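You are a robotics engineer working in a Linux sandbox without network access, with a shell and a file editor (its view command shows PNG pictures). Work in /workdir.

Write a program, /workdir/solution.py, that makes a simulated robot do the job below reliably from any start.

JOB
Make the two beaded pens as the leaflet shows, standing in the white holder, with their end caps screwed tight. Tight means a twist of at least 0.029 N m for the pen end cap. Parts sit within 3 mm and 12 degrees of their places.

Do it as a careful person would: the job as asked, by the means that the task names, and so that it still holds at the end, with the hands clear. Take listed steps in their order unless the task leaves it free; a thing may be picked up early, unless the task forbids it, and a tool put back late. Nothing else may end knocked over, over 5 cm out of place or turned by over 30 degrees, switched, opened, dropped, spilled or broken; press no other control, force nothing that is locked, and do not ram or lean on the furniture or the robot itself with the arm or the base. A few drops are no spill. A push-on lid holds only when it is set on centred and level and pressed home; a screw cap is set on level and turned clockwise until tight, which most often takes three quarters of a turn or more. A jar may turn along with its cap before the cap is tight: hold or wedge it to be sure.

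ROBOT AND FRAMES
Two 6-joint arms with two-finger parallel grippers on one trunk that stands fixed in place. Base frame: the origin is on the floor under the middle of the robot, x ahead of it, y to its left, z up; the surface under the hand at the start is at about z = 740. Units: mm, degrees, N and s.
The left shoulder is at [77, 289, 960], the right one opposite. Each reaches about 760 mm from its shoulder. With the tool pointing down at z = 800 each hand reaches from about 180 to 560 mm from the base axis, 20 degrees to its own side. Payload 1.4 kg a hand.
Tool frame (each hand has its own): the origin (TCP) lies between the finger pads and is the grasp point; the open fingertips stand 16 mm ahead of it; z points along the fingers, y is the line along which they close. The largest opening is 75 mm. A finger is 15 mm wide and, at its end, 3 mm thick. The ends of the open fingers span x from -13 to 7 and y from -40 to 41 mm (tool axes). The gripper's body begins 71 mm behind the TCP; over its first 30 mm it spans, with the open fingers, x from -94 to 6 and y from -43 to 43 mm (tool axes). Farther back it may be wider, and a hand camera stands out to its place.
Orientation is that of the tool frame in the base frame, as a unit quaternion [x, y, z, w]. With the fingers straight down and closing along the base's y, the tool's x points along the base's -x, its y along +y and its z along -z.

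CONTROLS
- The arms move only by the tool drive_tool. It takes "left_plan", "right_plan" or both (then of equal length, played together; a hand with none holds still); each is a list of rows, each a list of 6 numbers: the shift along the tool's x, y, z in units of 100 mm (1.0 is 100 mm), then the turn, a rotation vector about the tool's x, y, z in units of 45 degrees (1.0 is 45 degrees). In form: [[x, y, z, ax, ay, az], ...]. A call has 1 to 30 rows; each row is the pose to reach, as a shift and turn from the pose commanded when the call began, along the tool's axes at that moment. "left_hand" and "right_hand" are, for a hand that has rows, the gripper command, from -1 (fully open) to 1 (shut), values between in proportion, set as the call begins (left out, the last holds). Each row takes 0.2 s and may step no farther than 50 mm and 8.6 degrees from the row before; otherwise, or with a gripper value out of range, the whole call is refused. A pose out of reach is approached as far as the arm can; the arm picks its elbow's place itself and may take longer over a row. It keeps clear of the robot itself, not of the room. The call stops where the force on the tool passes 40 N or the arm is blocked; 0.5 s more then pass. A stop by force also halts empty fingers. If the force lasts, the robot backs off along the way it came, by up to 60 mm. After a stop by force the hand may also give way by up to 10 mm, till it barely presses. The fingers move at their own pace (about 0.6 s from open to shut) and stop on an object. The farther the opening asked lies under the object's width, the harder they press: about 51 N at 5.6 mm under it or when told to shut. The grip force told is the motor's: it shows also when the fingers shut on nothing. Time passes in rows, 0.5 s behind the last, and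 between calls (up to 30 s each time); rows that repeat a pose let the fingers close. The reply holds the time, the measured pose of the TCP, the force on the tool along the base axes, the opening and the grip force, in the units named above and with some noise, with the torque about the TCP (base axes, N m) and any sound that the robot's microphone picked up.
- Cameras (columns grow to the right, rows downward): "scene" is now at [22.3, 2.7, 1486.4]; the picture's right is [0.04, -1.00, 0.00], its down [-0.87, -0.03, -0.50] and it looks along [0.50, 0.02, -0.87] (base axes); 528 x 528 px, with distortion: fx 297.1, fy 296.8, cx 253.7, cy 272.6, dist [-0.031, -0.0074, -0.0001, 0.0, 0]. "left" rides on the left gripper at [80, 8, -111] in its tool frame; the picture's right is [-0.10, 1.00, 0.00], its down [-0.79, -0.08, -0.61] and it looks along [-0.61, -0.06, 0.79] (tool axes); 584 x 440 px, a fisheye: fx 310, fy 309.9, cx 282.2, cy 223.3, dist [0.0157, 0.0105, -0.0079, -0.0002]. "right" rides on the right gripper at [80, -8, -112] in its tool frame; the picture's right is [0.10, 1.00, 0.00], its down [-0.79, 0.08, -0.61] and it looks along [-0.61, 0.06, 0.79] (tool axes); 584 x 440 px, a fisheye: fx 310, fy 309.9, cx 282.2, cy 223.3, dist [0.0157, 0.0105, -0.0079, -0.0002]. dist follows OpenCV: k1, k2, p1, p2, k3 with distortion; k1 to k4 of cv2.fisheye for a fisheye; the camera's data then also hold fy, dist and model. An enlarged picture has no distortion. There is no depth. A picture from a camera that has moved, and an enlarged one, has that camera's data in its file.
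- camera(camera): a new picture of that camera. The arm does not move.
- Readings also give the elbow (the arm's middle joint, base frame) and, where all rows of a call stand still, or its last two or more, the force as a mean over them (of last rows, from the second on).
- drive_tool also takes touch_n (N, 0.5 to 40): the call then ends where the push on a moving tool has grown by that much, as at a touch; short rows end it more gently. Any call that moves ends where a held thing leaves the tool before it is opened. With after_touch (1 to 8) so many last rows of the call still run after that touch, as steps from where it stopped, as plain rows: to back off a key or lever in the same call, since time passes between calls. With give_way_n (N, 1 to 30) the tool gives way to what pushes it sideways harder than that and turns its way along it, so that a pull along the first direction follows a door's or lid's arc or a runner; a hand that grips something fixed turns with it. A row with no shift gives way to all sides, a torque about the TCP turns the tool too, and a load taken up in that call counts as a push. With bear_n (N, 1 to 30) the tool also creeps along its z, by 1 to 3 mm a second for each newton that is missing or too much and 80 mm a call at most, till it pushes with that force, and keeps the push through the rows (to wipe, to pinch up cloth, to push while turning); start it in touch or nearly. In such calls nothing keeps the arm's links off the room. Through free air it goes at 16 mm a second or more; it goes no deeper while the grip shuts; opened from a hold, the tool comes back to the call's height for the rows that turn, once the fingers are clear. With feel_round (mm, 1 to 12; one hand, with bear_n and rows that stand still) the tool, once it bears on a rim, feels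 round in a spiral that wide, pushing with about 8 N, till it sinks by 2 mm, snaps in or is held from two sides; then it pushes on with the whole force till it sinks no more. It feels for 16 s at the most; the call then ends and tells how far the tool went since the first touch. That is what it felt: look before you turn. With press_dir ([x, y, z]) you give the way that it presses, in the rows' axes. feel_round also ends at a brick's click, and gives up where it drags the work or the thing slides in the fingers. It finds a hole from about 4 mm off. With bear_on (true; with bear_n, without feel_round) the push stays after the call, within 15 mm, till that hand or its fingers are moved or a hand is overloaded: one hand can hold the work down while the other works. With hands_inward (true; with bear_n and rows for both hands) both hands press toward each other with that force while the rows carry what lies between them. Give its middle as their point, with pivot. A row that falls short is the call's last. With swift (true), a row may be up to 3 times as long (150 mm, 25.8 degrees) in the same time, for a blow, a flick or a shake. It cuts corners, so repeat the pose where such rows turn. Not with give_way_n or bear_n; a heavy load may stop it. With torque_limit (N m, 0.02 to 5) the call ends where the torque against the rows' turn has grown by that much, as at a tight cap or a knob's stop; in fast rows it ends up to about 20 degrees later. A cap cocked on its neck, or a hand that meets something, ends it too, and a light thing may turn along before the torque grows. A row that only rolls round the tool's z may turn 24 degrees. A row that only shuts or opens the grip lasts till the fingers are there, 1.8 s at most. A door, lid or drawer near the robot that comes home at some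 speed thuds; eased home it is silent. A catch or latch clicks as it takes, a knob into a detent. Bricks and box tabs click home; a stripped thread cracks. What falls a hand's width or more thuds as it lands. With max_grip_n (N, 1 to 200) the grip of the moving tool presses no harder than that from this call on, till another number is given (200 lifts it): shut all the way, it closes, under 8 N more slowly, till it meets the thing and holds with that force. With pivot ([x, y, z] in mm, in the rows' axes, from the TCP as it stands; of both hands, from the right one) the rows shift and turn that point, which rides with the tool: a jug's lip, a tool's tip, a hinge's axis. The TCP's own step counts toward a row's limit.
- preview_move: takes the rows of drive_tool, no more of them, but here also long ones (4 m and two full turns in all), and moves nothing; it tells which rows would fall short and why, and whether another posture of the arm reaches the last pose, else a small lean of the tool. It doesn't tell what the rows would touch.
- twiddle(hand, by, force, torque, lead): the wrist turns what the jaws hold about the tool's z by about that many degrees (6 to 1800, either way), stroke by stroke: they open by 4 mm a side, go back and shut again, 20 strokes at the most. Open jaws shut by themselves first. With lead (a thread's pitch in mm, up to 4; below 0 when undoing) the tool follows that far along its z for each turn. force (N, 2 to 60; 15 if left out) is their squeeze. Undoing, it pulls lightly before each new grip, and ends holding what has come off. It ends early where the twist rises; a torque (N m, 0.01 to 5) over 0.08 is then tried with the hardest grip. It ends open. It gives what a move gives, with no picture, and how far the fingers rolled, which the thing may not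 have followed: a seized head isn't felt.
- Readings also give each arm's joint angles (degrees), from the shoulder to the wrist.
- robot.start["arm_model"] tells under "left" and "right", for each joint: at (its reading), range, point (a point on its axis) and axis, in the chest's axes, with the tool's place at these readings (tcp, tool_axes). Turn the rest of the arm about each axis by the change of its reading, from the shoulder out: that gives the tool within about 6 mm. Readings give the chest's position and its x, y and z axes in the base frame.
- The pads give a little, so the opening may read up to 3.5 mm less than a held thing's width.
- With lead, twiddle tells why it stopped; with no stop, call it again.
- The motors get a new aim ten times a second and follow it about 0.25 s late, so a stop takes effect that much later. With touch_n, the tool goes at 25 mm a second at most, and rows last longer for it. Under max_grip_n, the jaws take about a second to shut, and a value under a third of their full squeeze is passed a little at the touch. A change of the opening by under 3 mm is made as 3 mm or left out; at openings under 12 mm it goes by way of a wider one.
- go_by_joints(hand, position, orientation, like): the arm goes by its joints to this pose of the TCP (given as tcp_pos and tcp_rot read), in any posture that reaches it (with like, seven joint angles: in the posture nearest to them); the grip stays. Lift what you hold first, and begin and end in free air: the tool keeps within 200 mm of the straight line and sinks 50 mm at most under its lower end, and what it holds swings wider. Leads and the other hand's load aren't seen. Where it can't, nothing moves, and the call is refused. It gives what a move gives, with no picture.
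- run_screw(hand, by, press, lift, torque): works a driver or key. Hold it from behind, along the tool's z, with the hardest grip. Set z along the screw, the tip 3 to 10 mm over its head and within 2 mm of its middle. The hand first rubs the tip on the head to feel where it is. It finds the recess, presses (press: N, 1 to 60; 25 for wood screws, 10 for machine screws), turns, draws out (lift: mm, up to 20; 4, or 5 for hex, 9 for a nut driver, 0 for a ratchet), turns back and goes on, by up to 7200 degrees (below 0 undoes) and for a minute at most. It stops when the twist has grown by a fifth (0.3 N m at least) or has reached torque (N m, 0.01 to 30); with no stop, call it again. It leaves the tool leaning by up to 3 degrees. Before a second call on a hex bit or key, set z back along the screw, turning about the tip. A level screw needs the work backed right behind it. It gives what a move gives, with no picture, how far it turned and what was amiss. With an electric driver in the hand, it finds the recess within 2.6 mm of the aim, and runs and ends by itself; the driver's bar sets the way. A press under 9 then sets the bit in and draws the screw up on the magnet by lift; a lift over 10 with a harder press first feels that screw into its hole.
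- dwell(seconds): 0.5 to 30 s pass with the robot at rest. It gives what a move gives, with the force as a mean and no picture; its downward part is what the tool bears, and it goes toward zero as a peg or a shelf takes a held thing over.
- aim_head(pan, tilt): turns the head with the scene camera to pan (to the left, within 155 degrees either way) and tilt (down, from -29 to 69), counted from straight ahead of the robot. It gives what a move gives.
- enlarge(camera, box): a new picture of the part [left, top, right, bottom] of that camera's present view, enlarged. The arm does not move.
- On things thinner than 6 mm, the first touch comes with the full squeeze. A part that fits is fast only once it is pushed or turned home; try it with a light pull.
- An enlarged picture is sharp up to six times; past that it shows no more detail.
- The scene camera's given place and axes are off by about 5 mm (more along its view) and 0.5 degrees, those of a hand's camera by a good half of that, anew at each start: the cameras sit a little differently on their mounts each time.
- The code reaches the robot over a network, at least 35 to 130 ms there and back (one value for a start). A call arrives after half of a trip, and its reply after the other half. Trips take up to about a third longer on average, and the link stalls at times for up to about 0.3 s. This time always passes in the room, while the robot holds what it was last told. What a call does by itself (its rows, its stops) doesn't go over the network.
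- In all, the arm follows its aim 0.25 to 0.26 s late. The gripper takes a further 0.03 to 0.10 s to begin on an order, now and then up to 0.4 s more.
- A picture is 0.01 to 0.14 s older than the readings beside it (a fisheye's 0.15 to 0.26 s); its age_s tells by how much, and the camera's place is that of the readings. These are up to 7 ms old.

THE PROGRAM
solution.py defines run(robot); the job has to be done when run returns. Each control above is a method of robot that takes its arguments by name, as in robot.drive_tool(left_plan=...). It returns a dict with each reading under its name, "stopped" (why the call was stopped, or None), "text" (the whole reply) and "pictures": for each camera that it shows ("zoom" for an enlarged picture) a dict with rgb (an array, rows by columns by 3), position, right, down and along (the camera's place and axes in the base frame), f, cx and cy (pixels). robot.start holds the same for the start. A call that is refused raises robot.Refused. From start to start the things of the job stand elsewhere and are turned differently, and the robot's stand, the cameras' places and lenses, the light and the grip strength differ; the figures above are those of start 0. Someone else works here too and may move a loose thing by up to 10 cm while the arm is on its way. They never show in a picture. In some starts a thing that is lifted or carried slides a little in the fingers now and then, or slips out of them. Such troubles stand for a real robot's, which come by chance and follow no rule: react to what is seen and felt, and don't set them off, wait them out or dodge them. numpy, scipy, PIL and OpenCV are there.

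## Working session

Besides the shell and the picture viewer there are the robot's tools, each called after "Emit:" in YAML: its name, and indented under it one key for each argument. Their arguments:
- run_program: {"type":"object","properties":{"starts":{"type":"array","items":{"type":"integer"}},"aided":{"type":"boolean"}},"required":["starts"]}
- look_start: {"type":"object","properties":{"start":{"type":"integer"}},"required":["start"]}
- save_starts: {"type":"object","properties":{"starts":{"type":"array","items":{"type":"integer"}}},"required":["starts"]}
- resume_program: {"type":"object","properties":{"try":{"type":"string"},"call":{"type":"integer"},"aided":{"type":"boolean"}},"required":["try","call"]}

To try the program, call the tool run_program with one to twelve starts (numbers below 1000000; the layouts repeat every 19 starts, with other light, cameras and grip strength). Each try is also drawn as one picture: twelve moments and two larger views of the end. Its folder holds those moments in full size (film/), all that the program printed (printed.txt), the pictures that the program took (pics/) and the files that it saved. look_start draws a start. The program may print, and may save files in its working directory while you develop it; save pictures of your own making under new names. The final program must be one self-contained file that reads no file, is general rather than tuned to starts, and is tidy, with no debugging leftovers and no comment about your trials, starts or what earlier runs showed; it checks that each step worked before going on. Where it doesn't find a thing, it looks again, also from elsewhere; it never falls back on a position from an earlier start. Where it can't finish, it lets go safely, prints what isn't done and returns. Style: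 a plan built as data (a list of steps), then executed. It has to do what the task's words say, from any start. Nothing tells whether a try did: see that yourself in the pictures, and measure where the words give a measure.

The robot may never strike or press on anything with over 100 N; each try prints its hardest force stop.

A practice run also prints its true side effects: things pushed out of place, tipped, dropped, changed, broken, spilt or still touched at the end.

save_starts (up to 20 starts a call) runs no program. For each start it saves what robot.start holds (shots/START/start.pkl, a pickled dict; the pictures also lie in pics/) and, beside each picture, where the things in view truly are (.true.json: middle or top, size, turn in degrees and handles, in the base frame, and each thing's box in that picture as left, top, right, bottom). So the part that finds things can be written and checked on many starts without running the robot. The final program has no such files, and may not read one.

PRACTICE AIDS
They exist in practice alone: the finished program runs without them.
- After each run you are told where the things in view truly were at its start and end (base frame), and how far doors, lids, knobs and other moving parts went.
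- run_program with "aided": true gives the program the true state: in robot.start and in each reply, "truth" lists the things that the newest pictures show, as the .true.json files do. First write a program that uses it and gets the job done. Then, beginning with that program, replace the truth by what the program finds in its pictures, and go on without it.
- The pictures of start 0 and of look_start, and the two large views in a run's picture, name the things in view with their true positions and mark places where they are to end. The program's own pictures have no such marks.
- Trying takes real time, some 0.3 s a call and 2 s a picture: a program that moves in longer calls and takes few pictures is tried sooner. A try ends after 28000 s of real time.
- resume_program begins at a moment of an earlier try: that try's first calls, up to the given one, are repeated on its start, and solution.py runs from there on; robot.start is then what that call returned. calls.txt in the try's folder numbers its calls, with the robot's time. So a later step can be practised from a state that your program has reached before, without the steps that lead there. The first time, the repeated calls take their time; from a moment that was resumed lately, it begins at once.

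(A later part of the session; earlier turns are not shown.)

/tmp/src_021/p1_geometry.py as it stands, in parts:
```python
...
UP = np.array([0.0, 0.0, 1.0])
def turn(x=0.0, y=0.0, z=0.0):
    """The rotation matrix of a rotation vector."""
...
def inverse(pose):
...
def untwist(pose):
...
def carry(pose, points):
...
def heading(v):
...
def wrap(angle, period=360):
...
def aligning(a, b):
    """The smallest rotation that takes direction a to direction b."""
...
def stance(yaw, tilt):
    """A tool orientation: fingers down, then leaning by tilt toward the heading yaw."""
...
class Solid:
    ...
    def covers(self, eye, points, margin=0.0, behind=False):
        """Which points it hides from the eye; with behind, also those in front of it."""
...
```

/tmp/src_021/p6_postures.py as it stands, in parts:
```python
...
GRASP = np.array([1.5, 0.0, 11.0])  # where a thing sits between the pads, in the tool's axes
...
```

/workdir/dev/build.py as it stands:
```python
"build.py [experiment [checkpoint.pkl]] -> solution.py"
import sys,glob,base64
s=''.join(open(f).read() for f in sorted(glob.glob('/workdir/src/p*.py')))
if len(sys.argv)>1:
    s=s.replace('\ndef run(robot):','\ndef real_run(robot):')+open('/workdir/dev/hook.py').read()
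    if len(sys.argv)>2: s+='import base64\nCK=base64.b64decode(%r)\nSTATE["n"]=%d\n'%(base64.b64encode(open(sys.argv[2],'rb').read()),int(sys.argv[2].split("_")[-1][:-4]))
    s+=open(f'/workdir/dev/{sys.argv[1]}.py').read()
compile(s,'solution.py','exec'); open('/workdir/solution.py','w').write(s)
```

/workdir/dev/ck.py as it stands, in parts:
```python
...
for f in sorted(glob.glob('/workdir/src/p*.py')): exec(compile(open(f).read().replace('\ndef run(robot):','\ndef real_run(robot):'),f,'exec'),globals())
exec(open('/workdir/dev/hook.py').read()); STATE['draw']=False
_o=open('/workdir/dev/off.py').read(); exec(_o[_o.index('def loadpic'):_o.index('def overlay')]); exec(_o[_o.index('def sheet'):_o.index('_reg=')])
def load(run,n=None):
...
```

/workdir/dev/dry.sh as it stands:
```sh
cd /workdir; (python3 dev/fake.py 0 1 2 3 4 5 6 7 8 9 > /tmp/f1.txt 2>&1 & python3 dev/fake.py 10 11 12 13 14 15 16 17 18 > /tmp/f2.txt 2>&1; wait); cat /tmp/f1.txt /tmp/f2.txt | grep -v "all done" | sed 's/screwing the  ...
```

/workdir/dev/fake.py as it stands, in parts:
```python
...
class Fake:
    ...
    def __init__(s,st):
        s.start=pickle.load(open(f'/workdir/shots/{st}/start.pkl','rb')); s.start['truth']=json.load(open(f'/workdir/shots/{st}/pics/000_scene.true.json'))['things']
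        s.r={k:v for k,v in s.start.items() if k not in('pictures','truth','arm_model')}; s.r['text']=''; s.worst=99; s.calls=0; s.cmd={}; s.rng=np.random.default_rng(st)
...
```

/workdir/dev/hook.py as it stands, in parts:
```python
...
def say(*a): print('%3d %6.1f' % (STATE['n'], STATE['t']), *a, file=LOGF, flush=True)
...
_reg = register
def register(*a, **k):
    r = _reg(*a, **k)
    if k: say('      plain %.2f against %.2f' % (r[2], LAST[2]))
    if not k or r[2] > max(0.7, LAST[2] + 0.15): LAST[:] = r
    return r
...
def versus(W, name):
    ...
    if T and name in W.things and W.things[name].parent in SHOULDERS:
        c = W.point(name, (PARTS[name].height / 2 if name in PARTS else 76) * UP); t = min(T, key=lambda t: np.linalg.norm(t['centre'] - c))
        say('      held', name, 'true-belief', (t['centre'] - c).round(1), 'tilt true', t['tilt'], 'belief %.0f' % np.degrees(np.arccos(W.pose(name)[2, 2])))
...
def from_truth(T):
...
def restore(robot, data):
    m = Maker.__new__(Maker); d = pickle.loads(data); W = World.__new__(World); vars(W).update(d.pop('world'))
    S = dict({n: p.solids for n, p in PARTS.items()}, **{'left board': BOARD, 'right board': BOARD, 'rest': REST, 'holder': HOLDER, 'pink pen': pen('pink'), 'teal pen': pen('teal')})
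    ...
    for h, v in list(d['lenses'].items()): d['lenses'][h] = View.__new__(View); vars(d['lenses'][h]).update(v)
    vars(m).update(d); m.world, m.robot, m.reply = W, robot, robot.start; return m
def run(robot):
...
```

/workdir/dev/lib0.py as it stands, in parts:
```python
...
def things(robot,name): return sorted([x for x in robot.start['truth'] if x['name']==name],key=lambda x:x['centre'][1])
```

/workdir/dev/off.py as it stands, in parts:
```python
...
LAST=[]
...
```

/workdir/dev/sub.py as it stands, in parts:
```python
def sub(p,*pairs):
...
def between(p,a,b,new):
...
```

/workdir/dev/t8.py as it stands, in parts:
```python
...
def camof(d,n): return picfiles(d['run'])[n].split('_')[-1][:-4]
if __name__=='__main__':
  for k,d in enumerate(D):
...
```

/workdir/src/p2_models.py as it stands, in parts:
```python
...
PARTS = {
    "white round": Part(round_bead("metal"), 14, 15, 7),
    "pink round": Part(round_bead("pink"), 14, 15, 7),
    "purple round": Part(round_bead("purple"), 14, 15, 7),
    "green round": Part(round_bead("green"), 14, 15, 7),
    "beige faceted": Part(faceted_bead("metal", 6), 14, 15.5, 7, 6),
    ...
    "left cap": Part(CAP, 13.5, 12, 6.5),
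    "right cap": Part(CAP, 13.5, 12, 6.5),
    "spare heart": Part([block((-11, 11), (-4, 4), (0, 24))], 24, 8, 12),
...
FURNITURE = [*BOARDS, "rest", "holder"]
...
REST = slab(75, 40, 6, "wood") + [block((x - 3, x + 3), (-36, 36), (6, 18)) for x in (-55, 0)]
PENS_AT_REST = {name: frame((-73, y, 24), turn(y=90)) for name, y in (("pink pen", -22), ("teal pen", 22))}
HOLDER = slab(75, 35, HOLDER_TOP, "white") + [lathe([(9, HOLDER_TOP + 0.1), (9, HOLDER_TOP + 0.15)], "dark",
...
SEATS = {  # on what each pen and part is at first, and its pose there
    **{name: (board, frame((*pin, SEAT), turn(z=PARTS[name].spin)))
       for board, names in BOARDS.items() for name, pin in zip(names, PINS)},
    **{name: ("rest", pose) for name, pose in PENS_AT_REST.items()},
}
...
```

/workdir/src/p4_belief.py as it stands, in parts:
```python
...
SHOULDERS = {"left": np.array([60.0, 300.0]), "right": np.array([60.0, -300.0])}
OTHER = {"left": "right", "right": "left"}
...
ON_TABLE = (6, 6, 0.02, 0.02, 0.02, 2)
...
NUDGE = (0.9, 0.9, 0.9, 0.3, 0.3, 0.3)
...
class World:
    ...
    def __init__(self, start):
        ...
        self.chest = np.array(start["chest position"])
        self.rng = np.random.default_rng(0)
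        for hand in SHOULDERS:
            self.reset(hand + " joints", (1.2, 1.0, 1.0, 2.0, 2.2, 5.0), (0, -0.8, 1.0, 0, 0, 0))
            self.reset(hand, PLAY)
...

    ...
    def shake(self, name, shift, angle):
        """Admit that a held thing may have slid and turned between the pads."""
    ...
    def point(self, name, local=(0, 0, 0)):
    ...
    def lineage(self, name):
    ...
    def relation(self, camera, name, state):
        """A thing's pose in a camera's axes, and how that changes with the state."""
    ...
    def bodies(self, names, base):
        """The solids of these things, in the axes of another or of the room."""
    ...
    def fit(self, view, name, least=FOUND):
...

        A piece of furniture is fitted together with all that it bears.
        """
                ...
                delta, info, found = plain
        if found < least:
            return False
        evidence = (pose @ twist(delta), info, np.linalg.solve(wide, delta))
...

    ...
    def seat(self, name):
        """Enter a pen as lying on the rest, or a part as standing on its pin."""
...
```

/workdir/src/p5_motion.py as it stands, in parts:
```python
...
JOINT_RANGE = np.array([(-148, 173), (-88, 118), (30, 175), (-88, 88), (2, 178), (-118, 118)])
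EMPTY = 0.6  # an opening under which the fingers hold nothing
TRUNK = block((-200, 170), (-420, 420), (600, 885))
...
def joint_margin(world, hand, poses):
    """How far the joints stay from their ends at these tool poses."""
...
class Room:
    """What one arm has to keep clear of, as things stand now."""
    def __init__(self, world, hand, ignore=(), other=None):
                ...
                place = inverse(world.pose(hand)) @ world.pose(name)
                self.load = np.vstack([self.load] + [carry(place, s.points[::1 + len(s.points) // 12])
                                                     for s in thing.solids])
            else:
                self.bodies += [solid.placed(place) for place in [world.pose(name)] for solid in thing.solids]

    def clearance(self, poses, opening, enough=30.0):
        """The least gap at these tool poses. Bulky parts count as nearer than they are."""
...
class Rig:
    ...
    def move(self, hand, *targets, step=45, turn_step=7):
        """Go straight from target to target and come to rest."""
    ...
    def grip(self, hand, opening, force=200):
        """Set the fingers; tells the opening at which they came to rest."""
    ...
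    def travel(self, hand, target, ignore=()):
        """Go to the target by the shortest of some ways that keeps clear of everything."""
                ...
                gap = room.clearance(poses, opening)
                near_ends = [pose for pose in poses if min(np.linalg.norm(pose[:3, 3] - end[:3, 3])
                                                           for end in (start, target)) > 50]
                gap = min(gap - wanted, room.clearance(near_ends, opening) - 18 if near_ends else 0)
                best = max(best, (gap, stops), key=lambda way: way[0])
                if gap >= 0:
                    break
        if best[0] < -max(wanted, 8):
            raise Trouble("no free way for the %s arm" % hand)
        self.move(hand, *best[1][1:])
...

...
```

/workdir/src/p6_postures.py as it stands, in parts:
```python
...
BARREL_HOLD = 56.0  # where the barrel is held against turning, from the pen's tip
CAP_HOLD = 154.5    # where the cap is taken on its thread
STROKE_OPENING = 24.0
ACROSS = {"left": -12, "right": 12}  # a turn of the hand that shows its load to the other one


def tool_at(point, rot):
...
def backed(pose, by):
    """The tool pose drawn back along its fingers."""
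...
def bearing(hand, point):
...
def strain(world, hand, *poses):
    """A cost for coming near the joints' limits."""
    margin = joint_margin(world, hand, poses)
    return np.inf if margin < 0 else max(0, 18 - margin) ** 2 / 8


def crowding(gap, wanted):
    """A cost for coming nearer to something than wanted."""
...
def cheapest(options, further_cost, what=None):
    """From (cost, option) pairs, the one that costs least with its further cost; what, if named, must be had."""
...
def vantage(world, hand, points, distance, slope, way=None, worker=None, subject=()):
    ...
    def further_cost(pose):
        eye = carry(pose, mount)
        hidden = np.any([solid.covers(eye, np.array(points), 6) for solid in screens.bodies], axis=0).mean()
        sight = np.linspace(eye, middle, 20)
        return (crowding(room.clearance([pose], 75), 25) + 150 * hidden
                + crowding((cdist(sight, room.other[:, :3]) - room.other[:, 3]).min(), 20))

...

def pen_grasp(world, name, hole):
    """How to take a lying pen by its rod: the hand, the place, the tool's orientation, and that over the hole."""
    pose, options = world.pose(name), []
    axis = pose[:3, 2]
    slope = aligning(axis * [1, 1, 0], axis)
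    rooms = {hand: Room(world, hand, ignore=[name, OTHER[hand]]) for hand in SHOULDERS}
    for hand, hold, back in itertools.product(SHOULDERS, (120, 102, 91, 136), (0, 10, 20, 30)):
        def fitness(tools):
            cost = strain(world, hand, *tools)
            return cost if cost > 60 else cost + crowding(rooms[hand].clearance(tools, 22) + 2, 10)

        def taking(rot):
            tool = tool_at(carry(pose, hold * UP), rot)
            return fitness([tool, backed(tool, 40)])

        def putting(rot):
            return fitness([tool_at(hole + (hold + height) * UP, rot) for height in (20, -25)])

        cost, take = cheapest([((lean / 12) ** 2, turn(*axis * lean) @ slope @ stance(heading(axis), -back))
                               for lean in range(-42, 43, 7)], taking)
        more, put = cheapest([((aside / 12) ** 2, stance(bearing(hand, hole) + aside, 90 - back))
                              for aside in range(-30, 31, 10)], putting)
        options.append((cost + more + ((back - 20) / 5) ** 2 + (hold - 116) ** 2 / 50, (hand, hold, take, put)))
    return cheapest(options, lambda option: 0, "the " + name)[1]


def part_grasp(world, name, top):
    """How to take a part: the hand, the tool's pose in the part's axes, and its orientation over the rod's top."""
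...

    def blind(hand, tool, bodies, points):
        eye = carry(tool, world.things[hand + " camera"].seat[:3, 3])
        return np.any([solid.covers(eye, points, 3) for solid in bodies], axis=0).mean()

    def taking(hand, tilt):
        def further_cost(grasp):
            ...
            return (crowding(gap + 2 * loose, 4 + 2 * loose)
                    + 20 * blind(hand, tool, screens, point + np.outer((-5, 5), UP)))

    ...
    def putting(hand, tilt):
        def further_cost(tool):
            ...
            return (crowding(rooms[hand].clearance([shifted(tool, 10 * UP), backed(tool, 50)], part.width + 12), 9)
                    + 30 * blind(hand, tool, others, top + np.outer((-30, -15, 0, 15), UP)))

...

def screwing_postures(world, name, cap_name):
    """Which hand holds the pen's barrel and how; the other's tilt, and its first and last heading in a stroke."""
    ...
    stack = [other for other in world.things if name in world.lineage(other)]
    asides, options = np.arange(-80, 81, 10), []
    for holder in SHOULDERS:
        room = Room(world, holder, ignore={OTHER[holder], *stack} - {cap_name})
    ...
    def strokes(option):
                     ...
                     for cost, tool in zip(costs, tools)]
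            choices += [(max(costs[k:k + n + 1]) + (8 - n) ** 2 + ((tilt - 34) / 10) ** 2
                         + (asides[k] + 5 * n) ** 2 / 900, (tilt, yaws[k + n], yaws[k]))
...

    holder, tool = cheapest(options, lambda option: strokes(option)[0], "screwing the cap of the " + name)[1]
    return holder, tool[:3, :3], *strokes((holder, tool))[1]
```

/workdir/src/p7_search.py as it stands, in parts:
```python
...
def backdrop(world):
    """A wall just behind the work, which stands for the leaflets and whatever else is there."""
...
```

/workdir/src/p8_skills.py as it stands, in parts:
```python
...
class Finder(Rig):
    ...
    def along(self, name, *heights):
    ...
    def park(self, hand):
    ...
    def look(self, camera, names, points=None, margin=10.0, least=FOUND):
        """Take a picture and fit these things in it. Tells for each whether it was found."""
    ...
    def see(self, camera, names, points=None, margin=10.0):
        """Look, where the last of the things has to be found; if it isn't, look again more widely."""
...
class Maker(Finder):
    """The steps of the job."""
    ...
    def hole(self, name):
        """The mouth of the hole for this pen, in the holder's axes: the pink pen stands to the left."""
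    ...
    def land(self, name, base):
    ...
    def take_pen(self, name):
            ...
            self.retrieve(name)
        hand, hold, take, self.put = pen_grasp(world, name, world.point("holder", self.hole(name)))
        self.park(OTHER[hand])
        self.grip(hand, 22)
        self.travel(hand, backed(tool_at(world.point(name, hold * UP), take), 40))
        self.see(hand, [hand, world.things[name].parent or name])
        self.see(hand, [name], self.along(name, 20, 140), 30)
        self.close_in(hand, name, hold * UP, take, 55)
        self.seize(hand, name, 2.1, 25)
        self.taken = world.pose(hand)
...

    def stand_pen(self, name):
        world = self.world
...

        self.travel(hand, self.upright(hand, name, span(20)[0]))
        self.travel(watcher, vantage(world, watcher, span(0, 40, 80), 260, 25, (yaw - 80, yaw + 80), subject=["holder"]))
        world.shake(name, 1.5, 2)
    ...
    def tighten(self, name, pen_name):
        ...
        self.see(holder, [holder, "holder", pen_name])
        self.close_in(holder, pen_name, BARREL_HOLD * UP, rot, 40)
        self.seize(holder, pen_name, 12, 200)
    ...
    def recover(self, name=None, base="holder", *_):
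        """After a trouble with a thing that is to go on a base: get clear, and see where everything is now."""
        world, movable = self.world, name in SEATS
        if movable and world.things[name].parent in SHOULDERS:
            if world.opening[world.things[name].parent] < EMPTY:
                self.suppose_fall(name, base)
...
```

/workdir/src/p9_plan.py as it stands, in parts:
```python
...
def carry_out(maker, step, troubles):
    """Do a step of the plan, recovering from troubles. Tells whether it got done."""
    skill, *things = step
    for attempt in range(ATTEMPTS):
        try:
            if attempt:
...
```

```bash
cd /workdir; cp -r src /tmp/src_026; cat > /tmp/e1.py <<'E'
exec(open('/workdir/dev/sub.py').read())
between('p4_belief.py','        A piece of furniture is fitted together','        if found < least:\n            return False','''        Furniture is fitted together with all that it bears, and so is a pen that isn't found by itself.
        """
        camera, everything = view.camera + " camera", [*self.things, *SHOULDERS]
        whole = [other for other in self.things if name in self.lineage(other)]
        pose, gain = self.relation(camera, name, self.state)
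        wide = 1.5 * gain @ self.cov @ gain.T + np.diag(np.square(NUDGE))

        def match(names, painted=True):
            screens = self.bodies([other for other in everything if other not in names], camera)
            return register(view, pose, wide, self.bodies(names, name), screens, self.rng, painted)

        delta, info, found = match(whole if name in FURNITURE else [name])
        if found < least and name in PENS_AT_REST and len(whole) > 1:
            delta, info, found = match(whole)
        if found < 0.7 and name in PARTS:  # shade may hide a paint
            plain = match([name], painted=False)
            if plain[2] > max(0.7, found + 0.15):
                delta, info, found = plain
''')
sub('p4_belief.py',('''        self.rng = np.random.default_rng(0)
''','''        self.rng = np.random.default_rng(0)
        self.setbacks = []  # tool poses in which the step at hand has gone wrong
'''))
sub('p5_motion.py',('EMPTY = 0.6 ','EMPTY = 0.4 '),
('''                self.load = np.vstack([self.load] + [carry(place, s.points[::1 + len(s.points) // 12])
                                                     for s in thing.solids])
''','''                for points in (carry(place, solid.points) for solid in thing.solids):
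                    self.load = np.r_[self.load, points[::1 + len(points) // 12], np.linspace(points[0], points[-1], 7)]
'''),
('''                near_ends = [pose for pose in poses if min(np.linalg.norm(pose[:3, 3] - end[:3, 3])
                                                           for end in (start, target)) > 50]
                gap = min(gap - wanted, room.clearance(near_ends, opening) - 18 if near_ends else 0)
                best = max(best, (gap, stops), key=lambda way: way[0])
                if gap >= 0:
                    break
        if best[0] < -max(wanted, 8):
''','''                midway = [pose for pose in poses if min(np.linalg.norm(pose[:3, 3] - end[:3, 3])
                                                        for end in (start, target)) > 50]
                spare = min(gap - wanted, room.clearance(midway, opening) - 18 if midway else 0)
                if spare > best[0] and gap > min(2, wanted - 6):
                    best = (spare, stops)
                if spare >= 0:
                    break
        if best[1] is None:
'''))
sub('p6_postures.py',
('''STROKE_OPENING = 24.0
''','''STROKE_OPENING = 24.0
MEETING = np.array([330.0, 0.0, 990.0])  # a place in free air that both hands reach
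'''),
('''    """A cost for coming near the joints' limits."""
    margin = joint_margin(world, hand, poses)
    return np.inf if margin < 0 else max(0, 18 - margin) ** 2 / 8
''','''    """A cost for coming near the joints' limits, or near a pose in which the step at hand has gone wrong."""
    margin = joint_margin(world, hand, poses)
    apart = [untwist(inverse(setback) @ poses[0]) / np.repeat([80, 15], 3) for setback in world.setbacks]
    return np.inf if margin < 0 else max(0, 18 - margin) ** 2 / 8 + 12 * sum(np.exp(-gap @ gap) for gap in apart)


def hidden(world, hand, tool, bodies, points, margin):
    """The share of the points that these bodies hide from the hand's camera at a tool pose."""
    eye = carry(tool, world.things[hand + " camera"].seat[:3, 3])
    return np.any([solid.covers(eye, np.array(points), margin) for solid in bodies], axis=0).mean()
'''),
('''        eye = carry(pose, mount)
        hidden = np.any([solid.covers(eye, np.array(points), 6) for solid in screens.bodies], axis=0).mean()
        sight = np.linspace(eye, middle, 20)
        return (crowding(room.clearance([pose], 75), 25) + 150 * hidden
''','''        sight = np.linspace(carry(pose, mount), middle, 20)
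        return (crowding(room.clearance([pose], 75), 25) + 150 * hidden(world, hand, pose, screens.bodies, points, 6)
'''),
('''    def blind(hand, tool, bodies, points):
        eye = carry(tool, world.things[hand + " camera"].seat[:3, 3])
        return np.any([solid.covers(eye, points, 3) for solid in bodies], axis=0).mean()

''',''),
('20 * blind(hand, tool, screens, point + np.outer((-5, 5), UP)))','20 * hidden(world, hand, tool, screens, point + np.outer((-5, 5), UP), 3))'),
('30 * blind(hand, tool, others, top + np.outer((-30, -15, 0, 15), UP)))','30 * hidden(world, hand, tool, others, top + np.outer((-30, -15, 0, 15), UP), 3))'),
('''    asides, options = np.arange(-80, 81, 10), []
''','''    neighbour = world.bodies([other for other in world.things if "holder" in world.lineage(other) and other not in stack], None)
    asides, options = np.arange(-80, 81, 10), []
'''),
('''            choices += [(max(costs[k:k + n + 1]) + (8 - n) ** 2''','''            blind = [60 * hidden(world, turner, tool, neighbour, cap - np.outer((0, 15), UP), 10) for tool in tools]
            choices += [(max(costs[k:k + n + 1]) + blind[k + n] + (8 - n) ** 2'''),
)
between('p6_postures.py','def pen_grasp','def part_grasp','''def pen_grasp(world, name, hole):
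    """How to take a lying pen by its rod: the hand, the place, the tool's pose in the pen's axes and its
    orientation over the hole."""
    pose, options = world.pose(name), []
    axis, depth = pose[:3, 2], 4 if world.things[name].parent else 0
    slope = aligning(axis * [1, 1, 0], axis)
    rooms = {hand: Room(world, hand, ignore=[name, OTHER[hand]]) for hand in SHOULDERS}
    for hand, hold, back in itertools.product(SHOULDERS, (120, 102, 91, 136), (0, 10, 20, 30)):
        def at_rod(point, rot):
            return backed(tool_at(point + hold * UP, rot), -depth)

        def fitness(tools):
            cost = strain(world, hand, *tools)
            return cost if cost > 60 else cost + crowding(rooms[hand].clearance(tools, 22) + 2, 10)

        grasps = {lean: at_rod(0, pose[:3, :3].T @ turn(*axis * lean) @ slope @ stance(heading(axis), -back))
                  for lean in range(-42, 43, 7)}
        cost, grasp = cheapest([((lean / 12) ** 2, grasp) for lean, grasp in grasps.items()],
                               lambda grasp: fitness([pose @ grasp, backed(pose @ grasp, 40)]))
        more, put = cheapest([((aside / 12) ** 2, stance(bearing(hand, hole) + aside, 90 - back))
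                              for aside in range(-30, 31, 10)],
                             lambda rot: fitness([at_rod(hole + height * UP, rot) for height in (20, -25)]))
        options.append((cost + more + ((back - 20) / 5) ** 2 + (hold - 116) ** 2 / 50, (hand, hold, grasp, put)))
    return cheapest(options, lambda option: 0, "the " + name)[1]


''')
sub('p8_skills.py',
('hand, hold, take, self.put = pen_grasp','hand, hold, grasp, self.put = pen_grasp'),
('self.travel(hand, backed(tool_at(world.point(name, hold * UP), take), 40))','self.travel(hand, backed(world.pose(name) @ grasp, 44))'),
('self.close_in(hand, name, hold * UP, take, 55)','self.close_in(hand, name, carry(grasp, GRASP), (world.pose(name) @ grasp)[:3, :3], 55)'),
('self.seize(hand, name, 2.1, 25)','self.seize(hand, name, 2.1, 200)'),
('''    def stand_pen(self, name):''','''    def stroke_down(self, hand):
        """Sweep the other hand's shut fingers round the pads, which turns a pen that sticks out of them downward."""
        helper, pivot, yaw = OTHER[hand], self.world.point(hand, GRASP), heading(self.world.pose(hand)[:3, 2])
        rot = stance(yaw + np.copysign(90, -SHOULDERS[helper][1]), 70)
        arc = [backed(tool_at(pivot - turn(z=yaw) @ turn(y=-angle) @ UP * 68, rot), -15) for angle in range(135, 5, -16)]
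        self.grip(helper, 3)
        self.travel(helper, backed(arc[0], 50))
        self.move(helper, *arc, backed(arc[-1], 50), step=20)
        self.park(helper)

    def hang(self, hand, name):
        """Turn a held pen upright in free air, and see that it hasn't swung between the pads."""
        world = self.world
        self.park(OTHER[hand])
        self.travel(hand, tool_at(MEETING, turn(z=bearing(hand, MEETING) - heading(self.put[:, 2])) @ self.put))
        world.shake(name, 1.5, 3)
        for _ in range(2):
            if self.look("scene", [name], self.along(name, 0, 120), 30)[0]:
                return
            self.stroke_down(hand)
            world.shake(name, 3, 8)
        self.see("scene", [name], self.along(name, 0, 120), 30)

    def stand_pen(self, name):'''),
('''        self.travel(hand, self.upright(hand, name, span(20)[0]))
''','''        self.hang(hand, name)
        self.travel(hand, self.upright(hand, name, span(20)[0]))
'''),
('self.close_in(holder, pen_name, BARREL_HOLD * UP, rot, 40)','self.close_in(holder, pen_name, BARREL_HOLD * UP, rot, 65)'),
('''        world, movable = self.world, name in SEATS
''','''        world, movable = self.world, name in SEATS
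        world.setbacks += [world.pose(hand) for hand in SHOULDERS]
'''),
)
sub('p9_plan.py',('''    skill, *things = step
''','''    skill, *things = step
    maker.world.setbacks.clear()
'''))
sub('/workdir/dev/hook.py',('''    r = _reg(*a, **k)
    if k: say('      plain %.2f against %.2f' % (r[2], LAST[2]))
    if not k or''','''    r = _reg(*a, **k); k = len(a) > 6 and not a[6]
    if k: say('      plain %.2f against %.2f' % (r[2], LAST[2]))
    if not k or'''),
("vars(W).update(d.pop('world'))","W.setbacks = []; vars(W).update(d.pop('world'))"),
("vars(m).update(d); m.world,","if 'backdrop' in W.things: W.things['backdrop'].solids = backdrop(W)[1]\n    vars(m).update(d); m.world,"),
("t = min(T, key=lambda t: np.linalg.norm(t['centre'] - c))","t = min(T, key=lambda t: np.linalg.norm(t['centre'] - W.point(W.things[name].parent, GRASP)) + 500 * (('able pen' in t['name']) != (name not in PARTS)))"))
E
python3 /tmp/e1.py; cat > /tmp/c4.py <<'E'
exec(open('/workdir/dev/ck.py').read())
m=load('026_start82',361); W=m.world
for h in SHOULDERS: W.state[W.slots[h+' joints']]=0
for M in ([330,0,990],[340,0,960],[360,0,990],[380,0,990]):
  M=np.array(M,float)
  for hand in SHOULDERS:
    yaw=bearing(hand,M); helper=OTHER[hand]; rot=stance(yaw+np.copysign(90,-SHOULDERS[helper][1]),70)
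    arc=[backed(tool_at(M-turn(z=yaw)@turn(y=-a)@UP*68,rot),-15) for a in range(135,5,-16)]
    tools=[tool_at(M,stance(yaw,t)) for t in (60,70,80,90)]
    print(M,hand,[round(joint_margin(W,hand,[t])) for t in tools],[round(joint_margin(W,helper,[a])) for a in [backed(arc[0],50),*arc,backed(arc[-1],50)]],[[round(Room(W,helper,other=(t,1)).clearance([a],3)) for a in arc] for t in tools[:2]],arc[0][:3,3],arc[-1][:3,3])
for st in range(19):
    P=from_truth(json.load(open(f'/workdir/shots/{st}/pics/000_scene.true.json'))['things']); print(st,{k:(*p[:2,3].round(),round(heading(p[:3,0]))) for k,p in P.items()})
E
python3 /tmp/c4.py | sed 's/np.float64//g'
```

```text
[330.   0. 990.] left [45, 33, 24, 15] [40, 43, 41, 38, 34, 32, 29, 27, 26, 26, 19] [[11, 17, 26, 29, 27, 23, 18, 11, 6], [29, 30, 30, 30, 30, 27, 18, 11, 8]] [ 365.34  -32.88 1038.12] [338.72  -3.3  922.55]
[330.   0. 990.] right [45, 33, 24, 15] [40, 43, 41, 38, 34, 32, 29, 27, 26, 26, 19] [[11, 17, 26, 29, 27, 23, 18, 11, 6], [29, 30, 30, 30, 30, 27, 18, 11, 8]] [ 365.34   32.88 1038.12] [338.72   3.3  922.55]
[340.   0. 960.] left [41, 30, 21, 14] [35, 39, 37, 35, 32, 30, 27, 26, 25, 25, 16] [[11, 17, 26, 29, 27, 23, 18, 11, 6], [29, 30, 30, 30, 30, 27, 18, 11, 8]] [ 375.93  -32.24 1008.12] [348.78  -3.14 892.55]
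[340.   0. 960.] right [41, 30, 21, 14] [35, 39, 37, 35, 32, 30, 27, 26, 25, 25, 16] [[11, 17, 26, 29, 27, 23, 18, 11, 6], [29, 30, 30, 30, 30, 27, 18, 11, 8]] [ 375.93   32.24 1008.12] [348.78   3.14 892.55]
[360.   0. 990.] left [49, 37, 27, 20] [44, 48, 46, 43, 40, 38, 35, 33, 31, 31, 23] [[11, 17, 26, 29, 27, 23, 18, 11, 6], [29, 30, 30, 30, 30, 27, 18, 11, 8]] [ 397.02  -30.98 1038.12] [368.88  -2.84 922.55]
[360.   0. 990.] right [49, 37, 27, 20] [44, 48, 46, 43, 40, 38, 35, 33, 31, 31, 23] [[11, 17, 26, 29, 27, 23, 18, 11, 6], [29, 30, 30, 30, 30, 27, 18, 11, 8]] [ 397.02   30.98 1038.12] [368.88   2.84 922.55]
[380.   0. 990.] left [51, 40, 30, 23] [47, 52, 50, 48, 45, 42, 39, 37, 35, 34, 26] [[11, 17, 26, 29, 27, 23, 18, 11, 6], [29, 30, 30, 30, 30, 27, 18, 11, 8]] [ 418.    -29.77 1038.12] [388.97  -2.55 922.55]
[380.   0. 990.] right [51, 40, 30, 23] [47, 52, 50, 48, 45, 42, 39, 37, 35, 34, 26] [[11, 17, 26, 29, 27, 23, 18, 11, 6], [29, 30, 30, 30, 30, 27, 18, 11, 8]] [ 418.     29.77 1038.12] [388.97   2.55 922.55]
0 {'right board': ((383.0), (-196.0), -79), 'left board': ((471.0), (265.0), -68), 'rest': ((374.0), (38.0), -94), 'holder': ((479.0), (38.0), 88)}
1 {'right board': ((380.0), (-154.0), -69), 'left board': ((440.0), (307.0), -87), 'rest': ((357.0), (72.0), -96), 'holder': ((485.0), (76.0), -110)}
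2 {'right board': ((429.0), (-168.0), -120), 'left board': ((509.0), (300.0), -69), 'rest': ((365.0), (133.0), -83), 'holder': ((488.0), (78.0), 78)}
3 {'right board': ((378.0), (-198.0), -80), 'left board': ((408.0), (272.0), -77), 'rest': ((369.0), (61.0), -99), 'holder': ((518.0), (49.0), -111)}
4 {'right board': ((558.0), (-273.0), -84), 'left board': ((492.0), (188.0), -95), 'rest': ((384.0), (-38.0), -86), 'holder': ((544.0), (-31.0), 109)}
5 {'right board': ((483.0), (-206.0), -89), 'left board': ((504.0), (322.0), -91), 'rest': ((378.0), (-2.0), -101), 'holder': ((509.0), (40.0), 113)}
6 {'right board': ((378.0), (-104.0), -138), 'left board': ((622.0), (185.0), -144), 'rest': ((336.0), (52.0), -150), 'holder': ((517.0), (18.0), 133)}
7 {'right board': ((498.0), (-165.0), -112), 'left board': ((552.0), (315.0), -68), 'rest': ((404.0), (45.0), -73), 'holder': ((564.0), (39.0), -75)}
8 {'right board': ((488.0), (-231.0), -89), 'left board': ((458.0), (238.0), -100), 'rest': ((406.0), (20.0), -79), 'holder': ((551.0), (-87.0), -8)}
9 {'right board': ((478.0), (-200.0), -106), 'left board': ((412.0), (267.0), -79), 'rest': ((346.0), (45.0), -77), 'holder': ((505.0), (85.0), -8)}
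10 {'right board': ((484.0), (-213.0), -97), 'left board': ((508.0), (302.0), -76), 'rest': ((397.0), (16.0), -76), 'holder': ((553.0), (49.0), -84)}
11 {'right board': ((413.0), (-167.0), -106), 'left board': ((448.0), (322.0), -93), 'rest': ((300.0), (47.0), -76), 'holder': ((447.0), (63.0), -81)}
12 {'right board': ((371.0), (-160.0), -83), 'left board': ((410.0), (291.0), -73), 'rest': ((335.0), (35.0), -89), 'holder': ((496.0), (100.0), -79)}
13 {'right board': ((527.0), (-253.0), -97), 'left board': ((500.0), (240.0), -105), 'rest': ((418.0), (-12.0), -92), 'holder': ((554.0), (18.0), -56)}
14 {'right board': ((502.0), (-139.0), -103), 'left board': ((438.0), (310.0), -98), 'rest': ((345.0), (55.0), -103), 'holder': ((501.0), (84.0), 45)}
15 {'right board': ((427.0), (-165.0), -58), 'left board': ((499.0), (367.0), -112), 'rest': ((348.0), (95.0), -81), 'holder': ((505.0), (110.0), -56)}
16 {'right board': ((335.0), (-146.0), -80), 'left board': ((376.0), (286.0), -122), 'rest': ((313.0), (43.0), -59), 'holder': ((473.0), (72.0), -73)}
17 {'right board': ((426.0), (-162.0), -110), 'left board': ((419.0), (280.0), -65), 'rest': ((350.0), (56.0), -106), 'holder': ((520.0), (76.0), 100)}
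18 {'right board': ((483.0), (-157.0), -86), 'left board': ((515.0), (318.0), -69), 'rest': ((399.0), (104.0), -89), 'holder': ((547.0), (96.0), -102)}
```

```bash
cd /workdir; sed -i 's/MEETING = np.array(\[330.0, 0.0, 990.0\])/MEETING = np.array([340.0, 0.0, 990.0])/' src/p6_postures.py; python3 dev/build.py x8 && time bash dev/dry.sh
```

```text
Both pens are made.
0 margin 2 calls 280 pics 99 sim 543 cpu 24  []
Both pens are made.
1 margin 6 calls 267 pics 99 sim 532 cpu 22  []
Both pens are made.
2 margin 9 calls 300 pics 99 sim 553 cpu 31  []
Both pens are made.
3 margin 6 calls 283 pics 98 sim 548 cpu 24  []
Both pens are made.
4 margin 5 calls 279 pics 100 sim 548 cpu 24  [('screw teal pen', 33)]
Both pens are made.
5 margin 1 calls 294 pics 99 sim 549 cpu 30  [('screw teal pen', 42)]
Both pens are made.
6 margin 13 calls 276 pics 98 sim 541 cpu 26  [('screw teal pen', 116)]
   LIMIT left -6 1/2 ['tighten', 'move', 'drive'] [ 19.  67.  24.  64.  37. -54.]
   LIMIT left -2 0/24 ['withdraw', 'park', 'travel', 'move', 'drive'] [ 19.  65.  28.  61.  38. -53.]
Both pens are made.
7 margin -6 calls 282 pics 98 sim 548 cpu 26  [('screw teal pen', 66)]
Both pens are made.
8 margin 2 calls 297 pics 100 sim 568 cpu 28  []
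Both pens are made.
9 margin 12 calls 276 pics 99 sim 550 cpu 28  [('the blue star', 26)]
Both pens are made.
10 margin 13 calls 284 pics 99 sim 551 cpu 22  [('screw teal pen', 39)]
Both pens are made.
11 margin 3 calls 293 pics 99 sim 556 cpu 24  []
Both pens are made.
12 margin 5 calls 277 pics 97 sim 543 cpu 25  []
Both pens are made.
13 margin 6 calls 296 pics 102 sim 569 cpu 25  [('the teal pen', 25), ('screw teal pen', 42)]
Both pens are made.
14 margin 4 calls 292 pics 100 sim 556 cpu 24  []
Both pens are made.
15 margin 6 calls 276 pics 99 sim 567 cpu 29  []
Both pens are made.
16 margin 11 calls 287 pics 97 sim 562 cpu 25  []
Both pens are made.
17 margin 8 calls 280 pics 99 sim 545 cpu 26  []
Both pens are made.
18 margin 1 calls 278 pics 97 sim 549 cpu 27  [('screw teal pen', 23)]
real	4m23.524s
user	7m57.050s
sys	0m0.701s
```

```bash
cd /workdir; cat > /tmp/c5.py <<'E'
exec(open('/workdir/dev/ck.py').read())
import inspect
src=open('/workdir/src/p6_postures.py').read(); src=src[src.index('def screwing_postures'):]
src=src.replace('''    holder, tool = cheapest(''','''    for h in SHOULDERS:
        for c,o in sorted([x for x in options if x[1][0]==h],key=lambda x:x[0])[:40:5]:
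            s=strokes(o); t=OTHER[h]; print('   ',h,'aside %.0f'%wrap(heading(o[1][:3,2])-bearing(h,barrel)),'cost %.0f + %.0f'%(c,s[0]),'tilt',s[1][0],'first %.0f last %.0f'%(s[1][1]-bearing(t,cap),s[1][2]-bearing(t,cap)), 'blind',hidden(world,t,tool_at(cap,stance(s[1][1],s[1][0])),neighbour,cap-np.outer((0,15),UP),10))
    holder, tool = cheapest(''')
exec(src)
for st in map(int,sys.argv[1:]):
    class R: start=pickle.load(open(f'/workdir/shots/{st}/start.pkl','rb'))
    m=Maker(R); W=m.world
    for n,p in from_truth(json.load(open(f'/workdir/shots/{st}/pics/000_scene.true.json'))['things']).items(): W.put(n,None,p,ON_TABLE)
    p,so=backdrop(W); W.put('backdrop',None,p,np.zeros(6),so)
    for sk,*a in PLAN:
        if sk=='stand_pen': m.land(a[0],'holder')
        if sk=='thread': m.land(*a)
    print(st,W.point('pink pen'),W.point('teal pen')); screwing_postures(W,'teal pen','right cap')
E
python3 /tmp/c5.py 6 7 5 4 | grep -v ==
```

```text
6 [489.72  47.25 746.  ] [544.28 -11.25 746.  ]
    left aside 70 cost 80 + 3177 tilt 50 first -30 last -60 blind 0.0
    left aside -60 cost 1215 + 19 tilt 50 first 30 last -20 blind 0.0
    left aside 40 cost 1286 + 197 tilt 34 first 40 last 0 blind 0.0
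    left aside -60 cost 1495 + 5 tilt 34 first 30 last -30 blind 0.0
    left aside 20 cost 1741 + 25 tilt 34 first 40 last -20 blind 0.0
    left aside -50 cost 1838 + 58 tilt 58 first 30 last -10 blind 0.0
    left aside -70 cost 1906 + 2 tilt 42 first 30 last -40 blind 0.0
    left aside 50 cost 2199 + 47 tilt 34 first 40 last 10 blind 0.0
    right aside 0 cost 48 + 110 tilt 66 first -30 last -60 blind 0.0
    right aside 30 cost 1108 + 30 tilt 42 first 0 last -50 blind 0.0
    right aside 20 cost 1213 + 38 tilt 58 first -30 last -60 blind 0.0
    right aside 0 cost 1493 + 43 tilt 42 first -20 last -50 blind 0.0
    right aside 20 cost 1541 + 14 tilt 42 first 10 last -50 blind 0.0
    right aside 10 cost 1886 + 20 tilt 42 first 0 last -50 blind 0.0
    right aside -10 cost 2460 + 24 tilt 34 first 30 last -30 blind 0.0
    right aside -50 cost 2611 + 69 tilt 42 first -20 last -50 blind 0.0
7 [553.65  77.64 746.  ] [574.35   0.36 746.  ]
    left aside 30 cost 1 + 2270 tilt 42 first 40 last 0 blind 0.0
    left aside 60 cost 3 + 2456 tilt 58 first 60 last 30 blind 0.0
    left aside 50 cost 71 + 132 tilt 50 first 50 last 20 blind 0.0
    left aside 20 cost 1112 + 165 tilt 34 first 20 last -10 blind 0.0
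    left aside 0 cost 1246 + 55 tilt 66 first 60 last 30 blind 0.0
    left aside 10 cost 1356 + 148 tilt 34 first 20 last -10 blind 0.0
    left aside -10 cost 1783 + 42 tilt 66 first 60 last 30 blind 0.0
    left aside -30 cost 2306 + 53 tilt 66 first 60 last 10 blind 0.0
    right aside 0 cost 0 + 169 tilt 58 first -30 last -60 blind 0.0
    right aside -30 cost 1 + 2270 tilt 42 first 0 last -40 blind 0.0
    right aside 10 cost 48 + 98 tilt 58 first -30 last -60 blind 0.0
    right aside -10 cost 70 + 47 tilt 42 first 20 last -40 blind 0.0
    right aside -40 cost 91 + 2287 tilt 42 first -10 last -40 blind 0.0
    right aside 50 cost 1214 + 15 tilt 50 first 10 last -50 blind 0.0
    right aside -20 cost 1286 + 52 tilt 42 first 10 last -40 blind 0.0
    right aside -50 cost 1357 + 2328 tilt 50 first -20 last -50 blind 0.0
5 [493.37  76.82 746.  ] [524.63   3.18 746.  ]
    left aside 50 cost 2 + 195 tilt 34 first 50 last 10 blind 0.0
    left aside 70 cost 6 + 223 tilt 42 first 60 last 30 blind 0.0
    left aside 30 cost 1126 + 167 tilt 26 first 20 last -20 blind 0.0
    left aside 70 cost 1289 + 86 tilt 42 first 60 last 30 blind 0.0
    left aside 30 cost 1356 + 108 tilt 26 first 20 last -20 blind 0.0
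    left aside -70 cost 1685 + 1 tilt 42 first 50 last -30 blind 0.0
    left aside 0 cost 1726 + 20 tilt 34 first 50 last -10 blind 0.0
    left aside 10 cost 1953 + 20 tilt 34 first 50 last -30 blind 0.0
    right aside 0 cost 0 + 121 tilt 42 first -30 last -60 blind 0.5
    right aside -20 cost 3 + 83 tilt 26 first 30 last -30 blind 0.0
    right aside 0 cost 87 + 31 tilt 42 first -20 last -60 blind 0.0
    right aside -40 cost 1126 + 164 tilt 26 first 10 last -30 blind 0.0
    right aside 40 cost 1213 + 15 tilt 50 first 0 last -60 blind 0.0
    right aside 30 cost 1286 + 48 tilt 58 first -10 last -70 blind 0.0
    right aside -60 cost 1288 + 50 tilt 34 first -20 last -50 blind 0.0
    right aside -30 cost 1356 + 97 tilt 26 first 20 last -30 blind 0.0
4 [530.98   6.82 746.  ] [557.02 -68.82 746.  ]
    left aside 40 cost 1 + 165 tilt 26 first 30 last 0 blind 0.0
    left aside 60 cost 8 + 2281 tilt 42 first 60 last 30 blind 0.0
    left aside 30 cost 1126 + 162 tilt 26 first 20 last -10 blind 0.0
    left aside 10 cost 1286 + 20 tilt 26 first 30 last -30 blind 0.0
    left aside 30 cost 1424 + 25 tilt 34 first 50 last -10 blind 0.0
    left aside 0 cost 1806 + 33 tilt 42 first 60 last 30 blind 0.0
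    left aside -50 cost 2341 + 43 tilt 58 first 70 last -10 blind 0.0
    left aside -40 cost 2515 + 3 tilt 34 first 40 last -30 blind 0.0
    right aside 0 cost 0 + 2258 tilt 42 first 30 last -30 blind 0.0
    right aside 20 cost 0 + 120 tilt 66 first -10 last -50 blind 0.0
    right aside 0 cost 3 + 187 tilt 42 first 0 last -30 blind 0.0
    right aside 0 cost 36 + 101 tilt 42 first 0 last -30 blind 0.0
    right aside 30 cost 70 + 18 tilt 58 first 0 last -50 blind 0.0
    right aside -50 cost 93 + 2805 tilt 58 first -10 last -50 blind 0.0
    right aside -30 cost 1240 + 222 tilt 42 first 0 last -30 blind 0.0
    right aside -50 cost 1287 + 2375 tilt 58 first -20 last -50 blind 1.0
```

```bash
cd /workdir; cat > /tmp/c6.py <<'E'
exec(open('/workdir/dev/ck.py').read())
say=lambda *a:None
import time
def setup(st,pen_name):
    class R: start=pickle.load(open(f'/workdir/shots/{st}/start.pkl','rb'))
    m=Maker(R); W=m.world
    for n,p in from_truth(json.load(open(f'/workdir/shots/{st}/pics/000_scene.true.json'))['things']).items(): W.put(n,None,p,ON_TABLE)
    p,so=backdrop(W); W.put('backdrop',None,p,np.zeros(6),so)
    for sk,*a in PLAN:
        if sk=='stand_pen': m.land(a[0],'holder')
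        if sk=='thread': m.land(*a)
        if sk=='tighten' and a[1]==pen_name: break
    return m,W,a[0]
def report(W,name,capn,h,rot,tilt,first,last,H):
    barrel,cap=W.point(name,H*UP),W.point(name,CAP_HOLD*UP); stack=[o for o in W.things if name in W.lineage(o)]; t=OTHER[h]
    tool=tool_at(barrel,rot); r=Room(W,h,ignore={t,*stack}-{capn}); r2=Room(W,t,ignore=stack,other=(tool,12))
    tools=[tool_at(cap,stance(y,tilt)) for y in np.linspace(first,last,7)]
    return '%s H%d aside %.0f tilt %.0f gap %.0f jm %.0f/%.0f | tilt %d %.0f..%.0f gaps %s jm %.0f'%(h,H,wrap(heading(rot[:,2])-bearing(h,barrel)),np.degrees(np.arccos(-rot[2,2])),r.clearance([tool,backed(tool,40)],26),joint_margin(W,h,[tool]),joint_margin(W,h,[backed(tool,45)]),tilt,first-bearing(t,cap),last-bearing(t,cap),[round(r2.clearance([q],24)) for q in tools],joint_margin(W,t,tools))
_ch=cheapest
def cheapest(o,f,what=None):
    r=_ch(o,f,what); STATE['c']=r[0]; return r
if __name__=='__main__':
  for st in map(int,sys.argv[1:]):
    m,W,capn=setup(st,'teal pen')
    for H in (50,56,62,68):
        BARREL_HOLD=H
        try: o=screwing_postures(W,'teal pen',capn); print(st,'cost %.0f'%STATE['c'],report(W,'teal pen',capn,*o,H))
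        except Trouble: print(st,H,'none')
E
python3 /tmp/c6.py 6 7 5 > /tmp/o1 & python3 /tmp/c6.py 4 10 13 18 > /tmp/o2; wait; cat /tmp/o1 /tmp/o2
```

```text
6 cost 142 right H50 aside 30 tilt 66 gap 1 jm 53/50 | tilt 42 0..-50 gaps [8, 8, 7, 7, 7, 8, 9] jm 10
6 cost 116 right H56 aside 20 tilt 66 gap 2 jm 49/48 | tilt 58 -30..-60 gaps [8, 8, 8, 8, 9, 9, 10] jm 18
6 cost 70 right H62 aside 20 tilt 66 gap 8 jm 50/49 | tilt 58 -30..-60 gaps [8, 8, 8, 8, 9, 9, 10] jm 18
6 cost 38 left H68 aside -60 tilt 70 gap 3 jm 23/21 | tilt 42 30..-20 gaps [16, 15, 14, 14, 13, 13, 14] jm 38
7 cost 87 right H50 aside 0 tilt 68 gap 6 jm 45/41 | tilt 58 -30..-60 gaps [7, 9, 12, 12, 12, 12, 12] jm 2
7 cost 67 right H56 aside 0 tilt 70 gap 6 jm 42/37 | tilt 58 -30..-60 gaps [8, 12, 15, 16, 15, 15, 15] jm 2
7 cost 46 right H62 aside 60 tilt 66 gap 8 jm 27/25 | tilt 58 10..-60 gaps [8, 8, 9, 10, 11, 14, 16] jm 2
7 cost 20 right H68 aside 60 tilt 68 gap 9 jm 25/23 | tilt 50 10..-50 gaps [11, 11, 11, 12, 13, 15, 17] jm 13
5 cost 76 right H50 aside 10 tilt 66 gap 4 jm 43/41 | tilt 50 -20..-60 gaps [8, 8, 8, 8, 8, 8, 9] jm 22
5 cost 42 right H56 aside 10 tilt 68 gap 5 jm 40/37 | tilt 42 -20..-60 gaps [10, 11, 11, 10, 10, 11, 11] jm 10
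5 cost 31 right H62 aside 10 tilt 70 gap 6 jm 37/34 | tilt 42 -20..-60 gaps [11, 15, 14, 14, 14, 14, 15] jm 10
5 cost 21 right H68 aside 10 tilt 72 gap 7 jm 34/30 | tilt 50 -20..-60 gaps [14, 18, 17, 17, 17, 17, 18] jm 22
4 cost 32 right H50 aside 30 tilt 68 gap 6 jm 49/48 | tilt 58 -10..-50 gaps [12, 12, 12, 12, 12, 13, 13] jm 13
4 cost 33 right H56 aside 30 tilt 68 gap 6 jm 49/48 | tilt 58 -10..-50 gaps [12, 12, 12, 12, 12, 12, 13] jm 13
4 cost 28 right H62 aside 20 tilt 72 gap 7 jm 36/33 | tilt 58 -10..-50 gaps [12, 16, 19, 18, 18, 18, 18] jm 13
4 cost 27 right H68 aside 20 tilt 72 gap 13 jm 37/34 | tilt 58 -10..-50 gaps [12, 16, 18, 17, 17, 17, 18] jm 13
10 cost 40 right H50 aside 10 tilt 68 gap 6 jm 44/41 | tilt 58 -30..-60 gaps [12, 12, 12, 12, 12, 12, 12] jm 18
10 cost 39 right H56 aside 10 tilt 68 gap 12 jm 45/42 | tilt 58 -30..-60 gaps [12, 12, 12, 12, 12, 12, 12] jm 18
10 cost 33 right H62 aside 10 tilt 70 gap 11 jm 42/38 | tilt 58 -30..-60 gaps [15, 15, 15, 15, 15, 15, 15] jm 18
10 cost 17 right H68 aside 60 tilt 68 gap 9 jm 25/23 | tilt 50 20..-50 gaps [11, 11, 11, 12, 13, 15, 17] jm 26
13 cost 50 right H50 aside 20 tilt 68 gap 6 jm 49/46 | tilt 50 -10..-50 gaps [10, 12, 12, 12, 12, 12, 12] jm 4
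13 cost 42 right H56 aside 20 tilt 70 gap 6 jm 46/42 | tilt 50 -10..-40 gaps [10, 12, 14, 15, 15, 15, 15] jm 23
13 cost 33 right H62 aside 20 tilt 72 gap 7 jm 42/39 | tilt 58 -10..-50 gaps [11, 15, 19, 18, 18, 18, 18] jm 23
13 cost 21 right H68 aside 60 tilt 68 gap 9 jm 25/23 | tilt 58 10..-50 gaps [11, 11, 11, 12, 13, 15, 17] jm 23
18 cost 33 right H50 aside 10 tilt 68 gap 5 jm 46/42 | tilt 50 -20..-70 gaps [11, 12, 12, 12, 12, 12, 13] jm 8
18 cost 22 right H56 aside 0 tilt 70 gap 6 jm 42/38 | tilt 26 40..-40 gaps [10, 10, 9, 10, 11, 14, 13] jm 10
18 cost 11 right H62 aside 0 tilt 72 gap 7 jm 39/34 | tilt 26 30..-40 gaps [11, 11, 11, 12, 13, 16, 17] jm 10
18 cost 16 right H68 aside 60 tilt 68 gap 9 jm 25/23 | tilt 50 20..-60 gaps [11, 11, 11, 12, 14, 17, 18] jm 30
```

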